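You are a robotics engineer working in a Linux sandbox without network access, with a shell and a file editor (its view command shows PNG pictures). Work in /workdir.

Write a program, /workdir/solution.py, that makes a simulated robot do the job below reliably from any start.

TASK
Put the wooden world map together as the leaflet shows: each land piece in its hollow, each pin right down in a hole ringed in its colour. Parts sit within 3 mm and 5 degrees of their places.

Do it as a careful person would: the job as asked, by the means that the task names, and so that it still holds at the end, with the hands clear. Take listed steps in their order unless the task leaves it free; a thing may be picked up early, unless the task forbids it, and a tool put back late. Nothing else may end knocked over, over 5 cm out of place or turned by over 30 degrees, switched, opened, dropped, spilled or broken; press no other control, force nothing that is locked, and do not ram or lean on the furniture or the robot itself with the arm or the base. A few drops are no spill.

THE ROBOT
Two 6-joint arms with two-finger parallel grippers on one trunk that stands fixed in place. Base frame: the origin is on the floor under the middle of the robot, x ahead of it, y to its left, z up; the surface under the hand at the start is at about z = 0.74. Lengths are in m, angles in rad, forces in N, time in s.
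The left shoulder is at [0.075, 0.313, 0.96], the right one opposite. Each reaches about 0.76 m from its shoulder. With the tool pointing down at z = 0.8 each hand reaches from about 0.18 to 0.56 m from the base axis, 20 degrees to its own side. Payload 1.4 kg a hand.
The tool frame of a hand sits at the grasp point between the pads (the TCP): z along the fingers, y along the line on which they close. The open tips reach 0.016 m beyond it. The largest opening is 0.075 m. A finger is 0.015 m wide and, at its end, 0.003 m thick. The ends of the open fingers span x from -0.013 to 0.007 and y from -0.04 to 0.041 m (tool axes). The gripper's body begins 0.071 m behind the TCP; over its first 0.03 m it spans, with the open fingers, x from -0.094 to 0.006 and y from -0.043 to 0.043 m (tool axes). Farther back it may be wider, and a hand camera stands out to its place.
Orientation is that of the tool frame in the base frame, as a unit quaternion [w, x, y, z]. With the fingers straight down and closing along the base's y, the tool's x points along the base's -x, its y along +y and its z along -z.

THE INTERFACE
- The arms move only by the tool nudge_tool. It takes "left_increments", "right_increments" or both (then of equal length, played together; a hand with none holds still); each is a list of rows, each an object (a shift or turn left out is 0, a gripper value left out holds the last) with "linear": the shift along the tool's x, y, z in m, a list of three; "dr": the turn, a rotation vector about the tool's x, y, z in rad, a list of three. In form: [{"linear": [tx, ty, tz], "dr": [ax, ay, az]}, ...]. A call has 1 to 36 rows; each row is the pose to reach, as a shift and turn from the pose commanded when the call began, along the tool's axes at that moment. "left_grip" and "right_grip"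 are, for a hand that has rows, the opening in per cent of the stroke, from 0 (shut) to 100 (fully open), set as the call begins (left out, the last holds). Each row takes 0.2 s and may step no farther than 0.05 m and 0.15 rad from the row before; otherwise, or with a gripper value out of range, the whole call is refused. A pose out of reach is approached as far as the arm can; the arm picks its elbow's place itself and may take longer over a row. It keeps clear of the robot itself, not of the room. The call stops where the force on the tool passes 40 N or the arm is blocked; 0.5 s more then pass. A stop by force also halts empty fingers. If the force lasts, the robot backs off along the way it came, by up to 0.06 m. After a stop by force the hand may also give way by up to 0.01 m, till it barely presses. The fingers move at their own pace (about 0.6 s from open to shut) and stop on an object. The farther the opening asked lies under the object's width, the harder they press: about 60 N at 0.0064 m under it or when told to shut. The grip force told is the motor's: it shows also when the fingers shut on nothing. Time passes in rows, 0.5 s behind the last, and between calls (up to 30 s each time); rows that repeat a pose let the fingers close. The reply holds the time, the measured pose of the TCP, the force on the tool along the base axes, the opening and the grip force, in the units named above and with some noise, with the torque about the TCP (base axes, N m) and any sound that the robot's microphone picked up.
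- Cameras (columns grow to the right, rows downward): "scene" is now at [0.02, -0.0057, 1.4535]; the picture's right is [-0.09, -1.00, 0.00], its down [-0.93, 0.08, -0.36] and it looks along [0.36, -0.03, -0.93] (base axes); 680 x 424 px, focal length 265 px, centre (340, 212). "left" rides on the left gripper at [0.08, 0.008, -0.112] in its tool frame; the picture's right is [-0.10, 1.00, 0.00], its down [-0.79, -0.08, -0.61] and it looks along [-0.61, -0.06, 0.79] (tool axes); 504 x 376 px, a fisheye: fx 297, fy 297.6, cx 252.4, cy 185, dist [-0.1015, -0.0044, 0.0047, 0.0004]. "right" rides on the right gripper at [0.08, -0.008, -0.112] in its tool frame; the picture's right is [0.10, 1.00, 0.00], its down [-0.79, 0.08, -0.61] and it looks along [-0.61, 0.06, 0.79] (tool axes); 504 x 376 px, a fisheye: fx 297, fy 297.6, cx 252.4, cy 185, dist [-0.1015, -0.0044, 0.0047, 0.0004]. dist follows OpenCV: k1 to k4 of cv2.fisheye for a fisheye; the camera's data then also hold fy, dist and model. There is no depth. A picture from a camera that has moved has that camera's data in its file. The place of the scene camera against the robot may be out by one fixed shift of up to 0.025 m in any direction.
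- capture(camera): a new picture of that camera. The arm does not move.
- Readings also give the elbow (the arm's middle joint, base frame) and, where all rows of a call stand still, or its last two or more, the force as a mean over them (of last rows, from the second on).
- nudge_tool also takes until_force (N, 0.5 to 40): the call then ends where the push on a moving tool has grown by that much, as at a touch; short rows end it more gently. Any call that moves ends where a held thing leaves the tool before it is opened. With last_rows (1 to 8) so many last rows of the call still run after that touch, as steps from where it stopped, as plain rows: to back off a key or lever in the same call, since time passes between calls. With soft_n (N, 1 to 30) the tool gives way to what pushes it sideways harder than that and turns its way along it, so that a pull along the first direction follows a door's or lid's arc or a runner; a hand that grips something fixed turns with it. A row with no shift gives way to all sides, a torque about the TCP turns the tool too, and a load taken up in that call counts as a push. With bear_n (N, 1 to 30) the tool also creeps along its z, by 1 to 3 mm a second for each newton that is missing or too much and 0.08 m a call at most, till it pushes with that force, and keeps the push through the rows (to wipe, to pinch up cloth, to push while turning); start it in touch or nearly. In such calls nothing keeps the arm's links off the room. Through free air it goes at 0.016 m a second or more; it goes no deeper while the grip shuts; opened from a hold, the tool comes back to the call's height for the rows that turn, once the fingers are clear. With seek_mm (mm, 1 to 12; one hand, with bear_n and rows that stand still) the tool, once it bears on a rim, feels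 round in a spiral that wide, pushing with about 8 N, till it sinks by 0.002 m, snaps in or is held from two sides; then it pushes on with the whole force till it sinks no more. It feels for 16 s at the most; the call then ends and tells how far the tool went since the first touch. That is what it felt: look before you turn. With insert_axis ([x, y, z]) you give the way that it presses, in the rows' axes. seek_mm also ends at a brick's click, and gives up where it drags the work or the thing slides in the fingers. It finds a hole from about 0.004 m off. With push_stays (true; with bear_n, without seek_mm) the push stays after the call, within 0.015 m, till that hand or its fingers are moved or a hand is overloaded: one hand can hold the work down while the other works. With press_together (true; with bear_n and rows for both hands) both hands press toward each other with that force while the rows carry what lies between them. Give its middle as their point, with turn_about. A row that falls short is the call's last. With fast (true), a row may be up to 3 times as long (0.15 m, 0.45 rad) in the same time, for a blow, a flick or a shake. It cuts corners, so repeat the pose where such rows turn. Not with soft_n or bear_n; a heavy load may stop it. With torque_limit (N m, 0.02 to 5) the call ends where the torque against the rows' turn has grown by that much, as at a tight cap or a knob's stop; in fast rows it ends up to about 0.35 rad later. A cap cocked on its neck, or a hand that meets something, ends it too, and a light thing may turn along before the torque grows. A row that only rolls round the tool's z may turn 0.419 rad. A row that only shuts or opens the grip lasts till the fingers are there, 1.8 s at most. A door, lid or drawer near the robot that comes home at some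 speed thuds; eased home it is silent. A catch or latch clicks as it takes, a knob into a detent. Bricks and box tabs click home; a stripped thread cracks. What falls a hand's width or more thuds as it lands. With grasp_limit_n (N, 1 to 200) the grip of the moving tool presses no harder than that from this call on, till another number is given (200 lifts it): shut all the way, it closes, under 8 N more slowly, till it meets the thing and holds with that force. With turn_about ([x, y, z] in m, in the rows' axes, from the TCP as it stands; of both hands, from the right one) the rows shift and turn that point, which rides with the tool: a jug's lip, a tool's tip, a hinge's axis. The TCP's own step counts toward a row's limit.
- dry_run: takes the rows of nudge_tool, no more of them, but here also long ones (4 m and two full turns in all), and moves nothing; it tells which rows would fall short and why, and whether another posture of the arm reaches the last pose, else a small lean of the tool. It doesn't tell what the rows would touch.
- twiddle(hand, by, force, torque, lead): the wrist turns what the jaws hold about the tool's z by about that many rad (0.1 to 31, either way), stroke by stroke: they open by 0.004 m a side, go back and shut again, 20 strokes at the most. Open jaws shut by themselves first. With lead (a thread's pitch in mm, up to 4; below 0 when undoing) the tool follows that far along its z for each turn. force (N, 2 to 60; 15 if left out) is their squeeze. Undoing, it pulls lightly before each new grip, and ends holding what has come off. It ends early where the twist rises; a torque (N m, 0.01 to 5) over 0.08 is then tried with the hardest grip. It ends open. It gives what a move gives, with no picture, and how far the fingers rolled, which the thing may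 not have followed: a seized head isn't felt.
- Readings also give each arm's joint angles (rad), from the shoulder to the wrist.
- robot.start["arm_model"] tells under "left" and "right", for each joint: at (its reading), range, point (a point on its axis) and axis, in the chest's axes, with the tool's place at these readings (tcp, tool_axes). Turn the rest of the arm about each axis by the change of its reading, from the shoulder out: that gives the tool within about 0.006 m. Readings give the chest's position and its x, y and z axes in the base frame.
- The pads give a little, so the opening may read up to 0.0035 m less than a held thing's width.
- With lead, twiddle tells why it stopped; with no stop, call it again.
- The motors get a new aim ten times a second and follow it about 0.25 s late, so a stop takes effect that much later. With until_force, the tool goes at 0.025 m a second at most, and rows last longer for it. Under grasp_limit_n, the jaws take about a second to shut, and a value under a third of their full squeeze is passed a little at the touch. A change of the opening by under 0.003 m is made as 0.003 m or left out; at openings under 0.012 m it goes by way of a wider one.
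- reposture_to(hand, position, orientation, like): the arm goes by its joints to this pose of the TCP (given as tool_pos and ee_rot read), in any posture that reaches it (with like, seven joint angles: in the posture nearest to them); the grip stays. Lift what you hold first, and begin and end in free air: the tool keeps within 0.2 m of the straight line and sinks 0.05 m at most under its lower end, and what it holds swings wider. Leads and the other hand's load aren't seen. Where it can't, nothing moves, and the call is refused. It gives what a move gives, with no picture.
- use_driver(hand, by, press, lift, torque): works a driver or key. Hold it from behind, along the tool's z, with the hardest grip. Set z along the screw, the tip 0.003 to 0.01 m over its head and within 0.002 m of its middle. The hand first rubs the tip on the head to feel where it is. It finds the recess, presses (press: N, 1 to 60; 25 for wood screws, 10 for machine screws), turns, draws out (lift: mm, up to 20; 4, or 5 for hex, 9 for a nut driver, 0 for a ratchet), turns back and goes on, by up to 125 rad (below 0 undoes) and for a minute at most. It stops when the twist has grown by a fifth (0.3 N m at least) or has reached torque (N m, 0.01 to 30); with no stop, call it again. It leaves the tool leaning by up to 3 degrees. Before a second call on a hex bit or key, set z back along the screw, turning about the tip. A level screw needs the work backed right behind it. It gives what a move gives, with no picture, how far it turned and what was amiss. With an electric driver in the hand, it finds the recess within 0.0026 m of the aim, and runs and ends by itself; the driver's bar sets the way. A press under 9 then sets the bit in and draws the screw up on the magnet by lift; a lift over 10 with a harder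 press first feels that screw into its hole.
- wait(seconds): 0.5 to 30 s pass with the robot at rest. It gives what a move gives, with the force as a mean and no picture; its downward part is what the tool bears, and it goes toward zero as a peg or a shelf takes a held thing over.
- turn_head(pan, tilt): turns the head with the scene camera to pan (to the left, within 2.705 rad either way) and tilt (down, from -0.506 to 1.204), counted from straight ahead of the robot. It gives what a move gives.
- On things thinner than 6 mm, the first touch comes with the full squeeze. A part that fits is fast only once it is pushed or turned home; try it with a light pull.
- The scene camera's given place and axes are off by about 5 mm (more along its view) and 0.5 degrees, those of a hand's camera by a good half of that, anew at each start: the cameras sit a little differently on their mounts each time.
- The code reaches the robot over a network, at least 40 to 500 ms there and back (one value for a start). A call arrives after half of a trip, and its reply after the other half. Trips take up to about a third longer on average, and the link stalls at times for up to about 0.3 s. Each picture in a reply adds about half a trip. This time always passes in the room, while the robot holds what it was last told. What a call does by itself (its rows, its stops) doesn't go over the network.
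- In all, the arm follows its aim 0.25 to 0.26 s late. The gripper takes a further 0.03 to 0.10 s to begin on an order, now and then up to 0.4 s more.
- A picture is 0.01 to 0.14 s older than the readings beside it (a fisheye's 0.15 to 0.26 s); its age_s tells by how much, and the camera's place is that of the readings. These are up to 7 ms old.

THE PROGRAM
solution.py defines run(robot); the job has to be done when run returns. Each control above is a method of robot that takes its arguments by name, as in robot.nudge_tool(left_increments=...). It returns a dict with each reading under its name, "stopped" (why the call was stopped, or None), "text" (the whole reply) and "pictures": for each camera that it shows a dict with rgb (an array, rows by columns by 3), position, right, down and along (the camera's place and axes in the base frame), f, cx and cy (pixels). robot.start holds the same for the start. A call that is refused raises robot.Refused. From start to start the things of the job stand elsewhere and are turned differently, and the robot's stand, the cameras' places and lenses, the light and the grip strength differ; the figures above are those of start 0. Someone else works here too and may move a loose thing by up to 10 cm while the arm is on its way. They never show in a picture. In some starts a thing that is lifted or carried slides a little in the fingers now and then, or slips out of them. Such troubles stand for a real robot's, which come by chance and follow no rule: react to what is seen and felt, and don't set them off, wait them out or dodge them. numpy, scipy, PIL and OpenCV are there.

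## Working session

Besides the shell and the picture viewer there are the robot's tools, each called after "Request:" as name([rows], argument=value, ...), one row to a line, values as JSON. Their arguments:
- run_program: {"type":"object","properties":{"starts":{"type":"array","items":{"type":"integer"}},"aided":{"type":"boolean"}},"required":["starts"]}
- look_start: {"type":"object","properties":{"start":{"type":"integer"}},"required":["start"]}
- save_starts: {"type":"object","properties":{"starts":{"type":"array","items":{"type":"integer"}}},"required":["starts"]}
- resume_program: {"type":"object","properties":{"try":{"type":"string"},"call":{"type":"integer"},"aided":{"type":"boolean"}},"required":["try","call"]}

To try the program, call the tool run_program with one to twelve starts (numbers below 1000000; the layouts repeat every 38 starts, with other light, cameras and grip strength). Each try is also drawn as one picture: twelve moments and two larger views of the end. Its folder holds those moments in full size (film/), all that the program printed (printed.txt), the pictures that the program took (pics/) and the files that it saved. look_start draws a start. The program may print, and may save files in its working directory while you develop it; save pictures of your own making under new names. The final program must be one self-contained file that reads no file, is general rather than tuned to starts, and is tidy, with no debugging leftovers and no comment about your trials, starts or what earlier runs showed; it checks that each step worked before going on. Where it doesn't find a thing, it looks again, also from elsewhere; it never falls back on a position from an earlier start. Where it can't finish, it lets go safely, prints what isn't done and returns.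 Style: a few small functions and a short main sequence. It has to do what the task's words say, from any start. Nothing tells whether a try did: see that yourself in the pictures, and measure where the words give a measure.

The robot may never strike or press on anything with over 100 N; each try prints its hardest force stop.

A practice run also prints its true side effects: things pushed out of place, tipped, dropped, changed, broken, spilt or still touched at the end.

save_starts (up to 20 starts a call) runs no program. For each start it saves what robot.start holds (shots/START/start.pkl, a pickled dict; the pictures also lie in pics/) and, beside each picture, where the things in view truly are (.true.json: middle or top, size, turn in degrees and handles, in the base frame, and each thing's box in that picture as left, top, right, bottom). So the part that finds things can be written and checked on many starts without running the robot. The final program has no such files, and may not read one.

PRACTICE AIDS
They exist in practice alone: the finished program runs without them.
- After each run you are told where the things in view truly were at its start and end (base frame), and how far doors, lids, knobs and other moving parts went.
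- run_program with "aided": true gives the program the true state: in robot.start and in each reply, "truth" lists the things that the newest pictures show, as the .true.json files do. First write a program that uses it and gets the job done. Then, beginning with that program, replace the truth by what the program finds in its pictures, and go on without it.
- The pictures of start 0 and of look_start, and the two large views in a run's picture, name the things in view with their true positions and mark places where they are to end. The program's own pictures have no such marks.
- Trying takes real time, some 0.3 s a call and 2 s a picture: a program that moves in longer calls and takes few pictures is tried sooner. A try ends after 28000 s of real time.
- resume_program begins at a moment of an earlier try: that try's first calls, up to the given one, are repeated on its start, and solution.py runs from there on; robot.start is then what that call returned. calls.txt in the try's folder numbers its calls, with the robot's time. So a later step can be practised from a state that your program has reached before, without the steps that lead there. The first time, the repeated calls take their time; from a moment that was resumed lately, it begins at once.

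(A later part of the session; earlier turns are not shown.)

View /workdir/v/m.png

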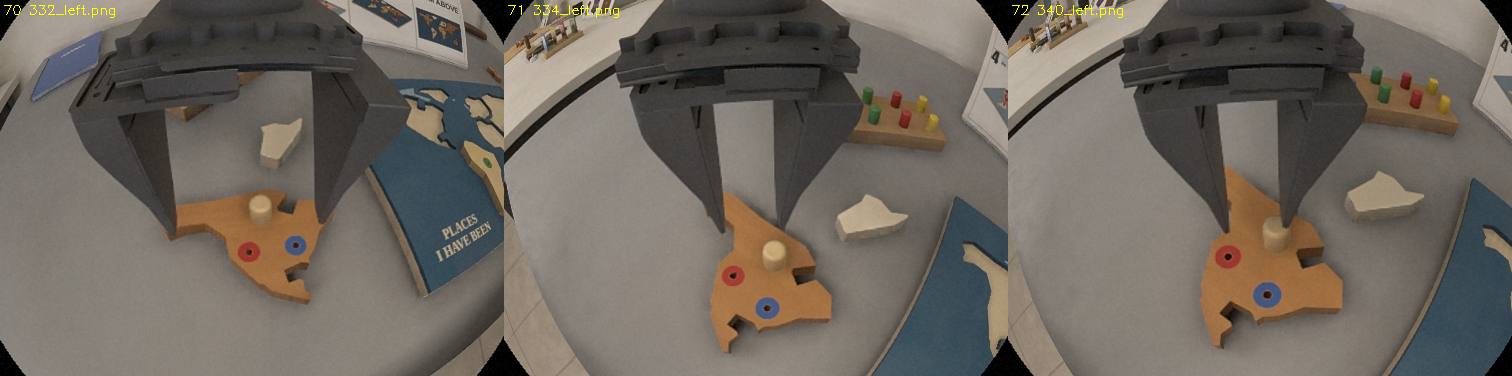

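```bash
cd /workdir && ls && wc -l src/*.py && cat src/a_models.py
```

```text
pics
runs
shots
solution.py
src
src_v1
start0
tools
v
  329 src/a_models.py
  166 src/b_vision.py
   82 src/c_find.py
  125 src/d_arm.py
  190 src/e_plan.py
  239 src/f_work.py
   58 src/g_job.py
 1189 total
"""Puts the wooden world map together: each land piece into its hollow, then each pin into a ring of its colour.

Poses are 4 x 4 matrices in the base frame. Lengths are in metres, except in the drawings, which are in millimetres.
"""
import itertools

import cv2
import numpy as np
from scipy.optimize import least_squares
from scipy.spatial import KDTree
from scipy.spatial.transform import Rotation

TABLE = 0.74
BOARD_TOP, HOLLOW_DEPTH, HOLLOW_PLAY = 0.019, 0.004, 0.00075
RING_RADIUS, KNOB_RADIUS, KNOB_HEIGHT = 0.0075, 0.007, 0.018
HEAD_RADIUS, HEAD_LENGTH, SHAFT_LENGTH = 0.006, 0.018, 0.012

# The pieces in the leaflet's order, drawn on the board (x east, y north). A tint is log(red/green), log(blue/green).
PIECES = {
    'Greenland': dict(tint=(0.06, -0.13), outline=[
        -75.4, 87.5, -70.0, 74.8, -59.5, 66.6, -53.1, 73.2, -29.9, 83.1, -31.8, 96.5, -34.0, 99.5, -75.8, 99.5,
        -90.3, 94.6, -90.3, 92.6]),
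    'South America': dict(tint=(0.14, -0.33), holes=[('green', -75.35, -37.66)], outline=[
        -99.9, -8.6, -103.1, -28.3, -91.9, -48.3, -96.3, -92.3, -86.9, -99.2, -82.7, -81.9, -73.7, -75.9, -63.0, -60.1,
        -53.5, -51.1, -47.7, -29.2, -65.6, -19.3, -77.5, -7.9, -91.7, -2.2]),
    'North America': dict(tint=(0.35, -0.48), knob=(-127.59, 61.88),
                          holes=[('red', -140.37, 36.22), ('blue', -108.47, 34.79)], outline=[
        -198.7, 67.5, -199.0, 60.1, -185.5, 64.3, -167.5, 63.9, -154.6, 50.6, -154.0, 35.7, -139.6, 15.5, -129.3, 5.5,
        -107.8, -5.4, -105.7, -2.8, -109.4, 2.1, -109.5, 10.4, -119.0, 9.9, -119.9, 18.8, -108.1, 21.8, -103.1, 20.4,
        -87.7, 43.7, -72.9, 55.0, -82.8, 67.6, -97.9, 70.1, -105.1, 58.8, -115.9, 65.3, -104.1, 78.4, -119.1, 84.9,
        -158.0, 82.1, -191.4, 83.4, -205.7, 75.7]),
    'Australia': dict(tint=(0.33, -0.41), holes=[('blue', 151.09, -54.98)], outline=[
        127.9, -71.0, 146.5, -68.9, 157.9, -77.0, 170.6, -75.8, 175.4, -57.5, 161.7, -35.2, 156.9, -36.4, 145.3, -36.1,
        125.5, -52.5]),
    'Europe': dict(tint=(0.14, -0.30), holes=[('red', 36.7, 59.53)], outline=[
        -16.2, 38.3, -2.2, 39.5, 2.9, 41.7, 19.1, 33.1, 27.0, 38.5, 50.1, 42.8, 62.3, 54.9, 63.3, 79.4, 42.3, 78.0,
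        25.9, 83.5, 9.1, 79.1, -1.6, 65.8, 2.9, 61.7, 2.7, 59.4, -11.4, 50.4, -11.7, 44.8, -18.8, 42.1]),
    'Africa': dict(tint=(0.28, -0.52), knob=(9.3, 4.19), holes=[('yellow', 23.68, -43.65)], outline=[
        -26.8, 14.9, -27.6, 0.5, -16.9, -14.9, 2.1, -16.6, 7.2, -29.2, 6.3, -47.0, 16.2, -72.0, 32.2, -60.5,
        40.9, -42.7, 40.2, -27.7, 53.7, -4.4, 43.9, -1.0, 31.4, 24.9, 15.8, 25.8, 4.7, 34.1, -14.3, 32.6]),
    'Asia': dict(tint=(0.39, -0.47), knob=(103.92, 59.52),
                 holes=[('yellow', 83.78, 20.13), ('green', 122.89, 25.86)], outline=[
        49.7, 1.5, 66.5, 13.7, 76.9, 9.2, 82.2, -5.5, 100.1, 9.5, 110.6, -12.9, 122.1, -3.4, 120.6, 6.4, 124.5, 8.9,
        137.4, 22.4, 137.9, 32.2, 144.2, 32.1, 146.1, 36.5, 158.9, 48.8, 161.0, 62.3, 173.7, 63.7, 178.6, 54.4,
        186.8, 65.7, 203.8, 70.7, 205.9, 80.9, 127.3, 86.9, 115.6, 93.6, 81.0, 86.3, 69.1, 78.9, 66.5, 51.2,
        53.2, 38.1, 32.5, 33.4]),
}
HOLDER = dict(tint=(0.26, -0.40), thick=0.018, outline=[-72, -34, 72, -34, 72, 34, -72, 34],
              holes=[(None, x, y) for x in (-54, -18, 18, 54) for y in (-18, 18)])
BOARD_RIM = [-225, -120, 225, -120, 225, 120, -225, 120]
PIN_TINTS = {'yellow': (0.2, -1.2), 'green': (-0.45, -0.6), 'blue': (-0.33, 0.5), 'red': (1.2, -0.3)}

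# The change of red, green and blue that is expected when going outward across an edge.
OFF_WOOD, ONTO_WOOD, LIGHTER, DARKER = (-1, 0, 0.85), (1, 0, -0.75), (0.3, 0.5, 0.7), (-0.3, -0.3, -0.3)
OFF_RING = {'red': (-0.3, 1, 0.6), 'blue': (1, 0.3, -1), 'green': (1, -0.5, 0.3), 'yellow': (-0.2, -0.8, 1)}
OFF_PIN = {'red': (-0.7, 1, 0.3), 'blue': (0.7, 0.4, -1), 'green': (0.7, -1, 0.5), 'yellow': (-0.4, -0.6, 1)}

# A finger's outline as its camera sees it, in the tool frame; y counts outward from the pad.
FINGER = np.array([[7.4, 17.4, -35.1], [7.3, 7.5, -11.0], [7.2, 2.2, 19.1], [4.9, 0.1, 16.7], [-6.6, -0.3, 13.6],
                   [-42.9, 1.8, -27.1]]) / 1000
TIP, PAD_HALF, STROKE = 0.016, 0.0065, 0.075
BASE_PLATE = np.array([[-0.1, -0.425], [0.165, -0.425], [0.165, 0.425], [-0.1, 0.425]])
FLIP = np.diag([-1.0, 1.0, -1.0, 1.0])


class Setback(Exception):
    """A step didn't work; the part has to be looked for and taken up anew."""


# ---------------------------------------------------------------- geometry

def shift(x=0.0, y=0.0, z=0.0):
    x, y, z = np.broadcast_arrays(x, y, z)
    pose = np.tile(np.eye(4), x.shape + (1, 1))
    pose[..., :3, 3] = np.stack([x, y, z], -1)
    return pose


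def turn(axis, angle):
    pose = np.tile(np.eye(4), np.shape(angle) + (1, 1))
    i, j = ('xyz'.index(axis) + 1) % 3, ('xyz'.index(axis) + 2) % 3
    pose[..., i, i] = pose[..., j, j] = np.cos(angle)
    pose[..., j, i], pose[..., i, j] = np.sin(angle), -np.sin(angle)
    return pose


def from_twist(twist):
    pose = shift(*twist[:3])
    pose[:3, :3] = Rotation.from_rotvec(twist[3:]).as_matrix()
    return pose


def to_twist(pose):
    return np.concatenate([pose[..., :3, 3], Rotation.from_matrix(pose[..., :3, :3]).as_rotvec()], -1)


def apply(pose, points):
    return points @ np.swapaxes(pose[..., :3, :3], -1, -2) + pose[..., None, :3, 3]


def heading(pose):
    return np.arctan2(pose[1, 0], pose[0, 0])


def levelled(pose, z=TABLE):
    return shift(*pose[:2, 3], z) @ turn('z', heading(pose))


def at_height(points, z):
    return np.column_stack([points, np.broadcast_to(z, len(points))])


def norm(vectors):
    return np.linalg.norm(vectors, axis=-1)


inv = np.linalg.inv


def inside(polygon, points):
    a, b = polygon, np.roll(polygon, -1, 0)
    x, y = points[:, :1], points[:, 1:2]
    crossing = a[:, 0] + (y - a[:, 1]) * (b[:, 0] - a[:, 0]) / (b[:, 1] - a[:, 1] + 1e-12)
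    return (((a[:, 1] > y) != (b[:, 1] > y)) & (crossing > x)).sum(1) % 2 == 1


def along(corners, step, margin, closed=True):
    """Points along a polygon's sides, kept off its corners, with the sides' directions."""
    points, directions = [], []
    for a, b in zip(corners, np.roll(corners, -1, 0) if closed else corners[1:]):
        length = norm(b - a)
        count = max(1, int((length - 2 * margin) / step) + 1)
        points.append((a + b) / 2 + np.outer(np.arange(count) - (count - 1) / 2, b - a) * step / length)
        directions.append(np.tile((b - a) / length, (count, 1)))
    return np.vstack(points), np.vstack(directions)


def outward(directions):
    return np.column_stack([directions[:, 1], -directions[:, 0]])


def widened(polygon, by):
    sides = np.roll(polygon, -1, 0) - polygon
    after = outward(sides / norm(sides)[:, None])
    before = np.roll(after, 1, 0)
    return polygon + by * (after + before) / np.maximum(1 + (after * before).sum(1), 0.5)[:, None]


def filled(polygon, step=0.002):
    grid = np.mgrid[tuple(slice(a, b, step) for a, b in zip(polygon.min(0), polygon.max(0)))].reshape(2, -1).T
    return np.vstack([grid[inside(polygon, grid)], along(polygon, step, 0)[0]])


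def rectangle(near, far, half_width):
    return np.array([[near, -half_width], [far, -half_width], [far, half_width], [near, half_width]])


def circle(count=32):
    """Points of the unit circle and the directions in which it runs there."""
    angles = np.arange(count) * 2 * np.pi / count
    return np.column_stack([np.cos(angles), np.sin(angles)]), np.column_stack([-np.sin(angles), np.cos(angles)])


def cylinder(radius, bottom, top):
    return np.vstack([at_height(filled(radius * circle(12)[0]), z) for z in np.linspace(bottom, top, 6)])


def edge(points, directions, change, keep=slice(None)):
    """Rows of an edge model: a point, the edge's direction (anticlockwise as seen) and the change of colour."""
    directions = directions if directions.shape[1] == 3 else at_height(directions, 0)
    return np.column_stack([points, directions, np.tile(change, (len(points), 1))])[keep]


def carried(edges, pose):
    return np.column_stack([apply(pose, edges[:, :3]), edges[:, 3:6] @ pose[:3, :3].T, edges[:, 6:]])


def pointing_down(direction, lean):
    """The tool's attitude with its fingers down, leaning toward the given compass direction."""
    return turn('z', direction) @ turn('y', -np.asarray(lean)) @ FLIP


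# ---------------------------------------------------------------- the things on the table

class Thing:
    """Something with a pose, which it keeps relative to whatever it is in: a place, a part or a hand."""

    def __init__(self, name, pose=None, within=None):
        self.name, self.offset, self.within = name, pose, within

    @property
    def pose(self):
        if self.within is None:
            return self.offset
        return None if self.within.pose is None else self.within.pose @ self.offset

    def put(self, pose, within=None):
        self.offset, self.within = pose if within is None else inv(within.pose) @ pose, within

    def is_in(self, other):
        return self is other or isinstance(self.within, Thing) and self.within.is_in(other) or self.within is other


class Place(Thing):
    """Where a part may be put: a hollow, a hole or a spot on the bare table."""

    def __init__(self, name, pose, within=None, depth=0.0, colour=None):
        super().__init__(name, pose, within)
        self.depth, self.colour = depth, colour
        self.cloud = cylinder(RING_RADIUS + 0.001, 0, 0)


class Slab(Thing):
    """A flat wooden part: a land piece or the pin holder. Its frame is in the middle of its underside."""

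    def __init__(self, name, outline, tint, holes=(), knob=None, thick=0.014, board=None):
        super().__init__(name)
        outline = np.reshape(outline, (-1, 2)) / 1000
        middle = (outline.min(0) + outline.max(0)) / 2
        self.thick, self.outline = thick, outline - middle
        self.tints = [tint] + [PIN_TINTS[colour] for colour in PIN_TINTS if any(hole[0] in (colour, None) for hole in holes)]
        self.holes = [Place('hole in ' + name, shift(*np.array([x, y]) / 1000 - middle, thick), self, SHAFT_LENGTH, colour)
                      for colour, x, y in holes]
        self.knob = None if knob is None else np.array(knob) / 1000 - middle
        self.hollow = Place('hollow', shift(*middle, BOARD_TOP - HOLLOW_DEPTH), board, HOLLOW_DEPTH)
        self.cloud = np.vstack([at_height(filled(self.outline), z) for z in (0, thick / 2, thick)])
        if knob is not None:
            self.cloud = np.vstack([self.cloud, cylinder(KNOB_RADIUS, thick, thick + KNOB_HEIGHT) + [*self.knob, 0]])
        self.border = along(self.outline, 0.0015, 0.001)
        self.under_top, self.marks = shift(z=-thick), at_height(self.outline, 0)

    def edges(self, eye, foot=True):
        points, directions = self.border
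        out = outward(directions)
        facing = ((eye[:2] - points) * out).sum(1)
        side = facing * self.thick / norm(eye - at_height(points, 0)) ** 2 > 0.01
        beside = points + (eye[:2] - points) * (np.sign(facing) * self.thick / eye[2])[:, None]
        clear = ~inside(self.outline, beside + 0.002 * out) & ~inside(self.outline, (points + beside) / 2 + 0.001 * out)
        rows = [edge(at_height(points, self.thick), directions, OFF_WOOD, (facing < 0) & clear),
                edge(at_height(points, 0), directions, OFF_WOOD, side & clear & foot),
                edge(at_height(points, self.thick), directions, DARKER, side)]
        ring, around = circle(24)
        rows += [edge(apply(hole.offset, at_height(RING_RADIUS * ring, 0)), around, OFF_RING[hole.colour])
                 for hole in self.holes if hole.colour]
        rows = np.vstack(rows)
        for z in np.linspace(0, KNOB_HEIGHT, 3) + self.thick if self.knob is not None else ():
            sight = rows[:, :2] + (eye[:2] - rows[:, :2]) * ((z - rows[:, 2]) / (eye[2] - rows[:, 2]))[:, None]
            rows = rows[norm(sight - self.knob) > KNOB_RADIUS + 0.0025]
        return rows


class Pin(Thing):
    """A map pin. Its frame is under its head, with z toward the head's top. Its outline is that of a lying head."""

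    thick, outline = HEAD_RADIUS, rectangle(-HEAD_LENGTH / 2, HEAD_LENGTH / 2, HEAD_RADIUS)
    under_top = turn('y', np.pi / 2) @ shift(z=-HEAD_LENGTH / 2)
    marks = np.array([[0, 0, 0], [0, 0, -SHAFT_LENGTH]])

    def __init__(self, colour):
        super().__init__(colour + ' pin')
        self.colour, self.tints = colour, [PIN_TINTS[colour]]
        self.cloud = np.vstack([cylinder(HEAD_RADIUS, 0, HEAD_LENGTH), cylinder(0.002, -SHAFT_LENGTH, 0)])

    def edges(self, eye, foot=True):
        ring, around = circle(28)
        near = ring @ eye[:2] - HEAD_RADIUS
        rows = []
        for z, way in ((HEAD_LENGTH, 1), (0, -1))[:1 + foot]:
            end_seen = way * (eye[2] - z) > 0
            shown = (near if not end_seen else -near) > 0.2 * norm(eye[:2])
            rows.append(edge(at_height(HEAD_RADIUS * ring, z), around * (way if end_seen else -way),
                             OFF_PIN[self.colour], shown))
        across = np.array([-eye[1], eye[0]]) / norm(eye[:2])
        heights = np.linspace(0.002 if foot else 0.008, HEAD_LENGTH - 0.002, 10)
        for way in (1, -1):
            rows.append(edge(at_height(np.tile(way * HEAD_RADIUS * across, (10, 1)), heights),
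                             np.tile([0, 0, way], (10, 1)), OFF_PIN[self.colour]))
        return np.vstack(rows)


class Board(Thing):
    """The board with its hollows and their pieces. Its frame is in the middle of its underside."""

    def __init__(self):
        super().__init__('board')
        self.pieces = [Slab(name, board=self, **drawing) for name, drawing in PIECES.items()]
        self.outline = np.reshape(BOARD_RIM, (-1, 2)) / 1000
        self.hollows = {piece: widened(piece.outline, HOLLOW_PLAY) + piece.hollow.offset[:2, 3] for piece in self.pieces}
        self.cloud = at_height(filled(self.outline), BOARD_TOP)

    def edges(self, eye, foot=True):
        points, directions = along(self.outline, 0.004, 0.003)
        facing = ((eye[:2] - points) * outward(directions)).sum(1)
        rows = [edge(at_height(points, BOARD_TOP), directions, ONTO_WOOD, (facing < -0.01) | (facing > 0.04))]
        for piece, hollow in self.hollows.items():
            if piece.within is piece.hollow:
                seat = piece.hollow.offset @ piece.offset
                rows.append(carried(piece.edges(apply(inv(seat), eye[None])[0], foot=False), seat))
                continue
            points, directions = along(hollow, 0.002, 0.0012)
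            out = outward(directions)
            far = ((eye[:2] - points) * out).sum(1) < 0
            beside = points + (eye[:2] - points) * (np.where(far, 1, -1) * HOLLOW_DEPTH / (eye[2] - BOARD_TOP))[:, None]
            clear = inside(hollow, beside - 0.001 * out) & inside(hollow, beside - 0.003 * out)
            rows.append(edge(at_height(points, BOARD_TOP - HOLLOW_DEPTH * far), directions, OFF_WOOD, clear))
        return np.vstack(rows)


class Leaflet(Thing):
    """The standing leaflet as an obstacle, with room to spare. Its frame is at its foot, with x toward its back."""

    def __init__(self):
        super().__init__('leaflet')
        ground = filled(rectangle(-0.008, 0.2, 0.218))
        self.cloud = at_height(ground, np.minimum(2.1 * (ground[:, 0] + 0.01), 0.28))


def misfit(part, pose):
    """How far the part's marks lie from where they would be at the given pose, along the base's axes."""
    return apply(part.pose, part.marks) - apply(pose, part.marks)


def finger_edges(opening):
    rows = []
    for side in (1, -1):
        points, directions = along(FINGER * [1, side, 1] + [0, side * opening / 2, 0], 0.003, 0.0015, closed=False)
        rows.append(edge(points, side * directions, (0.4, 0.4, 0.4)))
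    return np.vstack(rows)
```

```bash
cd /workdir && cat src/b_vision.py src/c_find.py
```

```text
# ---------------------------------------------------------------- seeing

class View:
    """A picture, the pose of its camera, and the pixels that are hidden by the hand or lie outside the lens."""

    def __init__(self, picture, pose=None):
        self.rgb = cv2.GaussianBlur(np.asarray(picture['rgb'], np.float32), (0, 0), 0.7)
        self.focal = np.array([picture['f'], picture.get('fy', picture['f'])])
        self.centre = np.array([picture['cx'], picture['cy']])
        self.fisheye = picture.get('dist')
        if pose is None:
            pose = shift(*picture['position'])
            axes = np.transpose([picture[axis] for axis in ('right', 'down', 'along')])
            pose[:3, :3] = Rotation.from_matrix(axes).as_matrix()
        self.pose, self.grey = pose, None
        self.blind = np.pad(np.zeros(np.array(self.rgb.shape[:2]) - 8, np.uint8), 4, constant_values=1)

    def project(self, points):
        local = (points - self.pose[:3, 3]) @ self.pose[:3, :3]
        radius = norm(local[..., :2]) + 1e-9
        if self.fisheye is None:
            reach = radius / np.maximum(local[..., 2], 1e-3)
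        else:
            angle = np.arctan2(radius, local[..., 2])
            reach = angle * np.polyval([*self.fisheye[::-1], 1], angle ** 2)
        return local[..., :2] * (reach / radius)[..., None] * self.focal + self.centre

    def sample(self, image, pixels):
        pixels = np.clip(pixels, -5, 2000).astype(np.float32)
        return cv2.remap(image, pixels[..., 0], pixels[..., 1], cv2.INTER_LINEAR, borderMode=cv2.BORDER_REPLICATE)

    def cover_hand(self, tool, opening):
        rows, columns = np.indices(self.blind.shape)
        self.blind[(rows > self.centre[1] + 75) | (np.hypot(columns - self.centre[0], rows - self.centre[1]) > 262)] = 1
        outline = np.vstack([[0.0074, 0.028, -0.06], FINGER, [-0.07, 0.003, -0.055]])
        for side in (1, -1):
            points = along(outline * [1, side, 1] + [0, side * opening / 2, 0], 0.002, 0, closed=False)[0]
            corners = [np.int32(self.project(apply(tool, points)).round())]
            cv2.fillPoly(self.blind, corners, 1)
            cv2.polylines(self.blind, corners, True, 1, 7)

    def hidden_by(self, things):
        """The blind pixels together with those that the given things cover."""
        cover = np.zeros_like(self.blind)
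        for thing in things:
            pixels = np.clip(self.project(apply(thing.pose, thing.cloud)), 0, np.array(cover.shape[::-1]) - 1)
            cover[tuple(np.int32(pixels.round()).T[::-1])] = 1
        size = 3 if self.fisheye is None else 9
        return self.blind | cv2.dilate(cover, cv2.getStructuringElement(cv2.MORPH_ELLIPSE, (size, size)))

    def find_edges(self, pixels, normals, changes, span):
        """How far along each normal the expected change of colour lies, and how strong it is."""
        steps = np.arange(-span - 1, span + 1.1, 0.5)
        lines = pixels[:, None] + steps[:, None] * normals[:, None]
        profile = sum(self.sample(self.rgb, lines + k * outward(normals)[:, None]) for k in (-1, 0, 1)) / 3
        score = np.einsum('nsc,nc->ns', profile[:, 2:] - profile[:, :-2], changes) / (profile.mean((1, 2))[:, None] + 10)
        before, here, after = score[:, :-2], score[:, 1:-1], score[:, 2:]
        peaks = np.where((here >= before) & (here >= after), here, 0)
        best = np.arange(len(pixels)), np.argmax(peaks * np.exp(-0.5 * (steps[2:-2] / span) ** 2), 1)
        between = (before - after)[best] / ((before - 2 * here + after)[best] - 1e-9)
        return steps[2:-2][best[1]] + np.clip(between / 4, -0.25, 0.25), peaks[best]

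    def fit(self, edges, pose, spread, spans=(6, 4, 3, 2, 2), hide=(), **options):
        """Moves a pose until a model's edges lie on the picture's; gives it and the share of the edges found.

        The spread tells how far the pose may be off, along and about its own axes.
        """
        blind, start, share = self.hidden_by(hide), pose, 0.0
        firmness = np.diag((2.0 / np.asarray(spread)) ** 2)
        for span in spans:
            rows = edges(apply(inv(pose), self.pose[None, :3, 3])[0], **options)
            rows = rows[self.sample(blind, self.project(apply(pose, rows[:, :3]))[None])[0] == 0] if len(rows) else rows
            if len(rows) < 10:
                return start, 0.0
            points = rows[:, :3]
            pixels = self.project(apply(pose, points))
            slopes = np.stack([self.project(apply(pose, points + 1e-5 * axis)) - pixels for axis in np.eye(3)], -1) / 1e-5
            normals = -outward(np.einsum('nij,nj->ni', slopes, rows[:, 3:6]))
            normals /= norm(normals)[:, None] + 1e-9
            pull = np.einsum('ni,nij->nj', normals, slopes)
            pull = np.column_stack([pull, np.cross(points, pull)])
            offsets, strength = self.find_edges(pixels, normals, rows[:, 6:], span)
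            miss, moved = offsets / 2, to_twist(inv(start) @ pose)
            for _ in range(5):
                weights = np.clip(strength / 0.03 - 0.7, 0, 1) / (1 + (miss / (span / 6 + 0.2)) ** 2) * 16
                step = np.linalg.solve(pull.T @ (pull * weights[:, None]) + firmness,
                                       pull.T @ (weights * offsets) - firmness @ moved)
                miss = offsets - pull @ step
            pose = pose @ from_twist(step)
            share = np.mean((strength > 0.025) & (abs(miss) < 1))
        return pose, share

    def flatten(self, middle, reach, z, cell, hide=()):
        """The picture redrawn on the level plane at height z: the cells' places, colours and whether they are seen."""
        xs, ys = (np.arange(c - r, c + r, cell) for c, r in zip(middle, np.broadcast_to(reach, 2)))
        places = np.stack([*np.meshgrid(xs, ys), np.full((len(ys), len(xs)), z)], -1)
        pixels = self.project(places)
        return places, self.sample(self.rgb, pixels), self.sample(self.hidden_by(hide), pixels) == 0

    def table_grey(self, hide=()):
        _, colours, seen = self.flatten((0.45, 0), (0.2, 0.6), TABLE, 0.01, hide)
        return np.median(colours[seen & (np.ptp(colours, axis=-1) < 0.3 * colours.mean(-1))], 0)

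    def tints(self, colours):
        logs = np.log(colours / self.grey + 0.02)
        return logs[..., ::2] - logs[..., 1:2]

    def likeness(self, colours, tints):
        """From 1 for colours that have one of the tints to -1 for those far from all of them."""
        misses = norm(self.tints(colours)[..., None, :] - tints) / norm(np.array(tints))
        return np.clip((0.47 - misses.min(-1)) / 0.2, -1, 1)

    def matches(self, part, middle, reach, level, count, hide=()):
        """The poses at which a part, lying at the given level, best matches the picture; each with its score."""
        size = norm(part.outline).max()
        cell = np.sqrt(size) * (0.012 if self.fisheye is None else 0.008)
        places, colours, seen = self.flatten(middle, np.add(reach, size), level + part.thick, cell, hide)
        likeness, found = seen * self.likeness(colours, part.tints), []
        layers = [(widened(part.outline, 0.008), -1), (part.outline, 1)]
        for score, pose in best_matches(places, likeness, layers, np.radians(np.arange(0, 360, 8)), count):
            near = (likeness > 0) & (norm(places - pose[:3, 3]) < size)
            tint = self.tints(colours[near][inside(part.outline, apply(inv(pose), places[near])[:, :2])])
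            if len(tint):
                miss = norm(np.median(tint, 0) - part.tints[0]) / max(norm(np.array(part.tints[0])), 0.5)
                found.append((score - 0.8 * miss, pose @ part.under_top))
        return sorted(found, key=lambda match: -match[0])

    def shows_colour(self, pin, pose):
        """Whether the pin's colour shows where its head would be at this pose."""
        pixels = self.project(apply(pose, cylinder(0.004, 0.003, HEAD_LENGTH - 0.002)))[None]
        seen = self.sample(self.blind, pixels) == 0
        return seen.any() and np.mean(self.likeness(self.sample(self.rgb, pixels)[seen], pin.tints) > 0) > 0.75

    def streak(self, pin_pose):
        """How plainly a thin streak shows where a pin with this pose would have its shaft."""
        across = np.cross(pin_pose[:3, 2], self.pose[:3, 3] - pin_pose[:3, 3])
        shaft = apply(pin_pose, np.outer(np.linspace(-0.004, -0.01, 7), [0, 0, 1]))
        pixels = self.project(shaft[:, None] + np.outer([-0.0037, -0.001, 0, 0.001, 0.0037], across / norm(across)))
        colours = np.log(self.sample(self.rgb, pixels) + 5)
        middle, flanks = colours[:, 1:4], colours[:, ::4]
        beyond = np.maximum(middle - flanks.max(1, keepdims=True), flanks.min(1, keepdims=True) - middle)
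        return np.maximum(beyond, 0).max(1).mean() if not self.sample(self.blind, pixels).any() else np.nan


def best_matches(places, likeness, layers, directions, count):
    """The level poses at which a drawing, given as polygons with their values, best matches a map of likeness."""
    cell = places[0, 1, 0] - places[0, 0, 0]
    half = int(norm(layers[0][0]).max() / cell) + 2
    padded = np.pad(np.float32(likeness), half)
    scores = []
    for direction in directions:
        drawing = np.zeros((2 * half + 1,) * 2, np.float32)
        for polygon, value in layers:
            corners = polygon @ turn('z', direction)[:2, :2].T / cell + half
            cv2.fillPoly(drawing, [np.int32(corners * 16)], value, shift=4)
        drawing /= 2 * np.where(drawing > 0, (drawing > 0).sum(), (drawing < 0).sum())
        scores.append(cv2.matchTemplate(padded, drawing, cv2.TM_CCORR))
    scores, found = np.array(scores), []
    for _ in range(count):
        k, i, j = np.unravel_index(scores.argmax(), scores.shape)
        found.append((scores[k, i, j], shift(*places[i, j]) @ turn('z', directions[k])))
        alike = np.cos(np.asarray(directions) - directions[k]) > 0.8
        scores[np.ix_(alike, *(abs(np.arange(n) - c) < 0.7 * half for n, c in zip(scores.shape[1:], (i, j))))] = -1
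    return found



def in_reach(pose):
    return np.hypot(pose[0, 3] - 0.06, abs(pose[1, 3]) - 0.3) < 0.78


def find_board(view, board, middle, reach, directions, tilt):
    places, colours, seen = view.flatten(middle, reach + np.array([0.16, 0.26]), TABLE + BOARD_TOP, 0.003)
    warmth = (colours[..., 0] - colours[..., 2]) / (colours.sum(-1) + 20)
    layers = [(widened(board.outline, 0.02), -1), (board.outline, 1), *((hollow, -1) for hollow in board.hollows.values())]
    spans = (5, 4, 3, 2, 2) if view.fisheye is None else (16, 12, 8, 6, 4, 3, 2, 2)
    best = 0.6, None
    for _, pose in best_matches(places, seen * np.clip((-0.07 - warmth) / 0.05, -1, 1), layers, directions, 3):
        pose, share = view.fit(board.edges, pose @ shift(z=-BOARD_TOP), [0.03] * 3 + [tilt, tilt, 0.1], spans)
        best = max(best, (share, pose), key=lambda entry: entry[0])
    if best[0] < 0.85: note('board share %.2f' % best[0])
    return best[1]


def find_leaflet(view, board):
    """The leaflet's pose, from the white strip along its foot."""
    places, colours, seen = view.flatten((0.62, 0), (0.3, 0.58), TABLE, 0.003, [board])
    white = np.where(seen, np.clip(((colours / view.grey).min(-1) - 1.3) / 0.15, -1, 1), -1)
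    layers = [(rectangle(-0.02, 0.04, 0.24), -1), (rectangle(0, 0.04, 0.213), 1)]
    score, pose = best_matches(places, white, layers, np.radians(np.arange(-45, 46, 1.5)), 1)[0]
    if score < 0.5:
        raise Setback('the leaflet is not to be seen')
    return pose


def share_out(view, slabs, hide):
    """Gives each slab its best match in a picture of the whole table, the surest first and no two on one spot."""
    matches = [(score, pose, slab) for slab in slabs for score, pose in view.matches(slab, (0.45, 0), (0.33, 0.75), TABLE, 40, hide)
               if score > 0.3 and in_reach(pose)]
    found = []
    for slab in slabs:
        slab.put(None)
    for _, pose, slab in sorted(matches, key=lambda match: -match[0]):
        if slab not in found and all(inside(widened(other.outline, 0.003), apply(inv(other.pose) @ pose, slab.cloud[::5])).mean() < 0.15
                                     for other in found):
            slab.put(pose)
            found.append(slab)


def expectation(thing):
    """Where a thing is expected, how far it may be from there along and about its axes, and the search's spans."""
    far, near = (10, 8, 6, 4, 3, 2, 2), (4, 3, 2, 2)
    if isinstance(thing, Board):
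        return levelled(thing.pose), [0.004] * 3 + [0.01] * 3, far
    if isinstance(thing.within, Place):
        if isinstance(thing, Pin):
            return thing.pose, [0.0004, 0.0004, 0.001, 0.02, 0.02, 0.01], near
        return thing.pose, [0.0006, 0.0006, 0.0002, 0.002, 0.002, 0.01], near
    if thing.within is not None:
        return thing.pose, [0.002] * 3 + [0.02] * 3, (6,) + near
    if isinstance(thing, Pin):
        return thing.pose, [0.004] * 3 + [0.15, 0.02, 0.01], far
    return thing.pose, [0.005] * 3 + [0.012, 0.012, 0.05], far


def find_loose(view, part, point, heights, hide):
    """The pose of a part that lies near a point, on the table or on other things; None if it isn't to be seen."""
    around = heights[map_cells(point + at_height(filled(rectangle(-0.11, 0.11, 0.11), 0.01), 0))]
    best = 0.65, None
    for level in [TABLE] + [TABLE + BOARD_TOP + 0.003] * bool((around > TABLE + 0.015).any()):
        slant, loose = (0.008, 0.003) if level == TABLE else (0.15, 0.008)
        spread = [loose, 0.005, 0.005, 0.2, 2 * slant, 0.01] if isinstance(part, Pin) else [0.006, 0.006, loose, slant, slant, 0.1]
        for score, pose in view.matches(part, point[:2], 0.11, level, 6, hide):
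            if score < 0.3:
                break
            pose, share = view.fit(part.edges, pose, spread, (8, 6, 4, 3, 2, 2))
            cloud = apply(pose, part.cloud)
            gap = np.percentile(cloud[:, 2] - heights[map_cells(cloud)], 6)
            if share > 0.5: note('  candidate %s level %.3f score %.2f share %.2f gap %.1f' % (part.name, level, score, share, gap * 1000), pose[:3, 3] * 1000)
            if share > best[0] + 0.1 * (level > TABLE and best[1] is not None) and abs(gap) < 0.011:
                best = share, shift(z=-gap) @ pose
    if best[1] is None or not isinstance(part, Pin):
        return best[1]
    ends = [best[1], best[1] @ shift(z=HEAD_LENGTH) @ turn('x', np.pi)]
    streaks = [view.streak(end) for end in ends]
    note('  streaks', np.array(streaks) * 100)
    return ends[np.argmax(streaks)] if np.max(streaks) > 2 * np.min(streaks) + 0.015 else None
```

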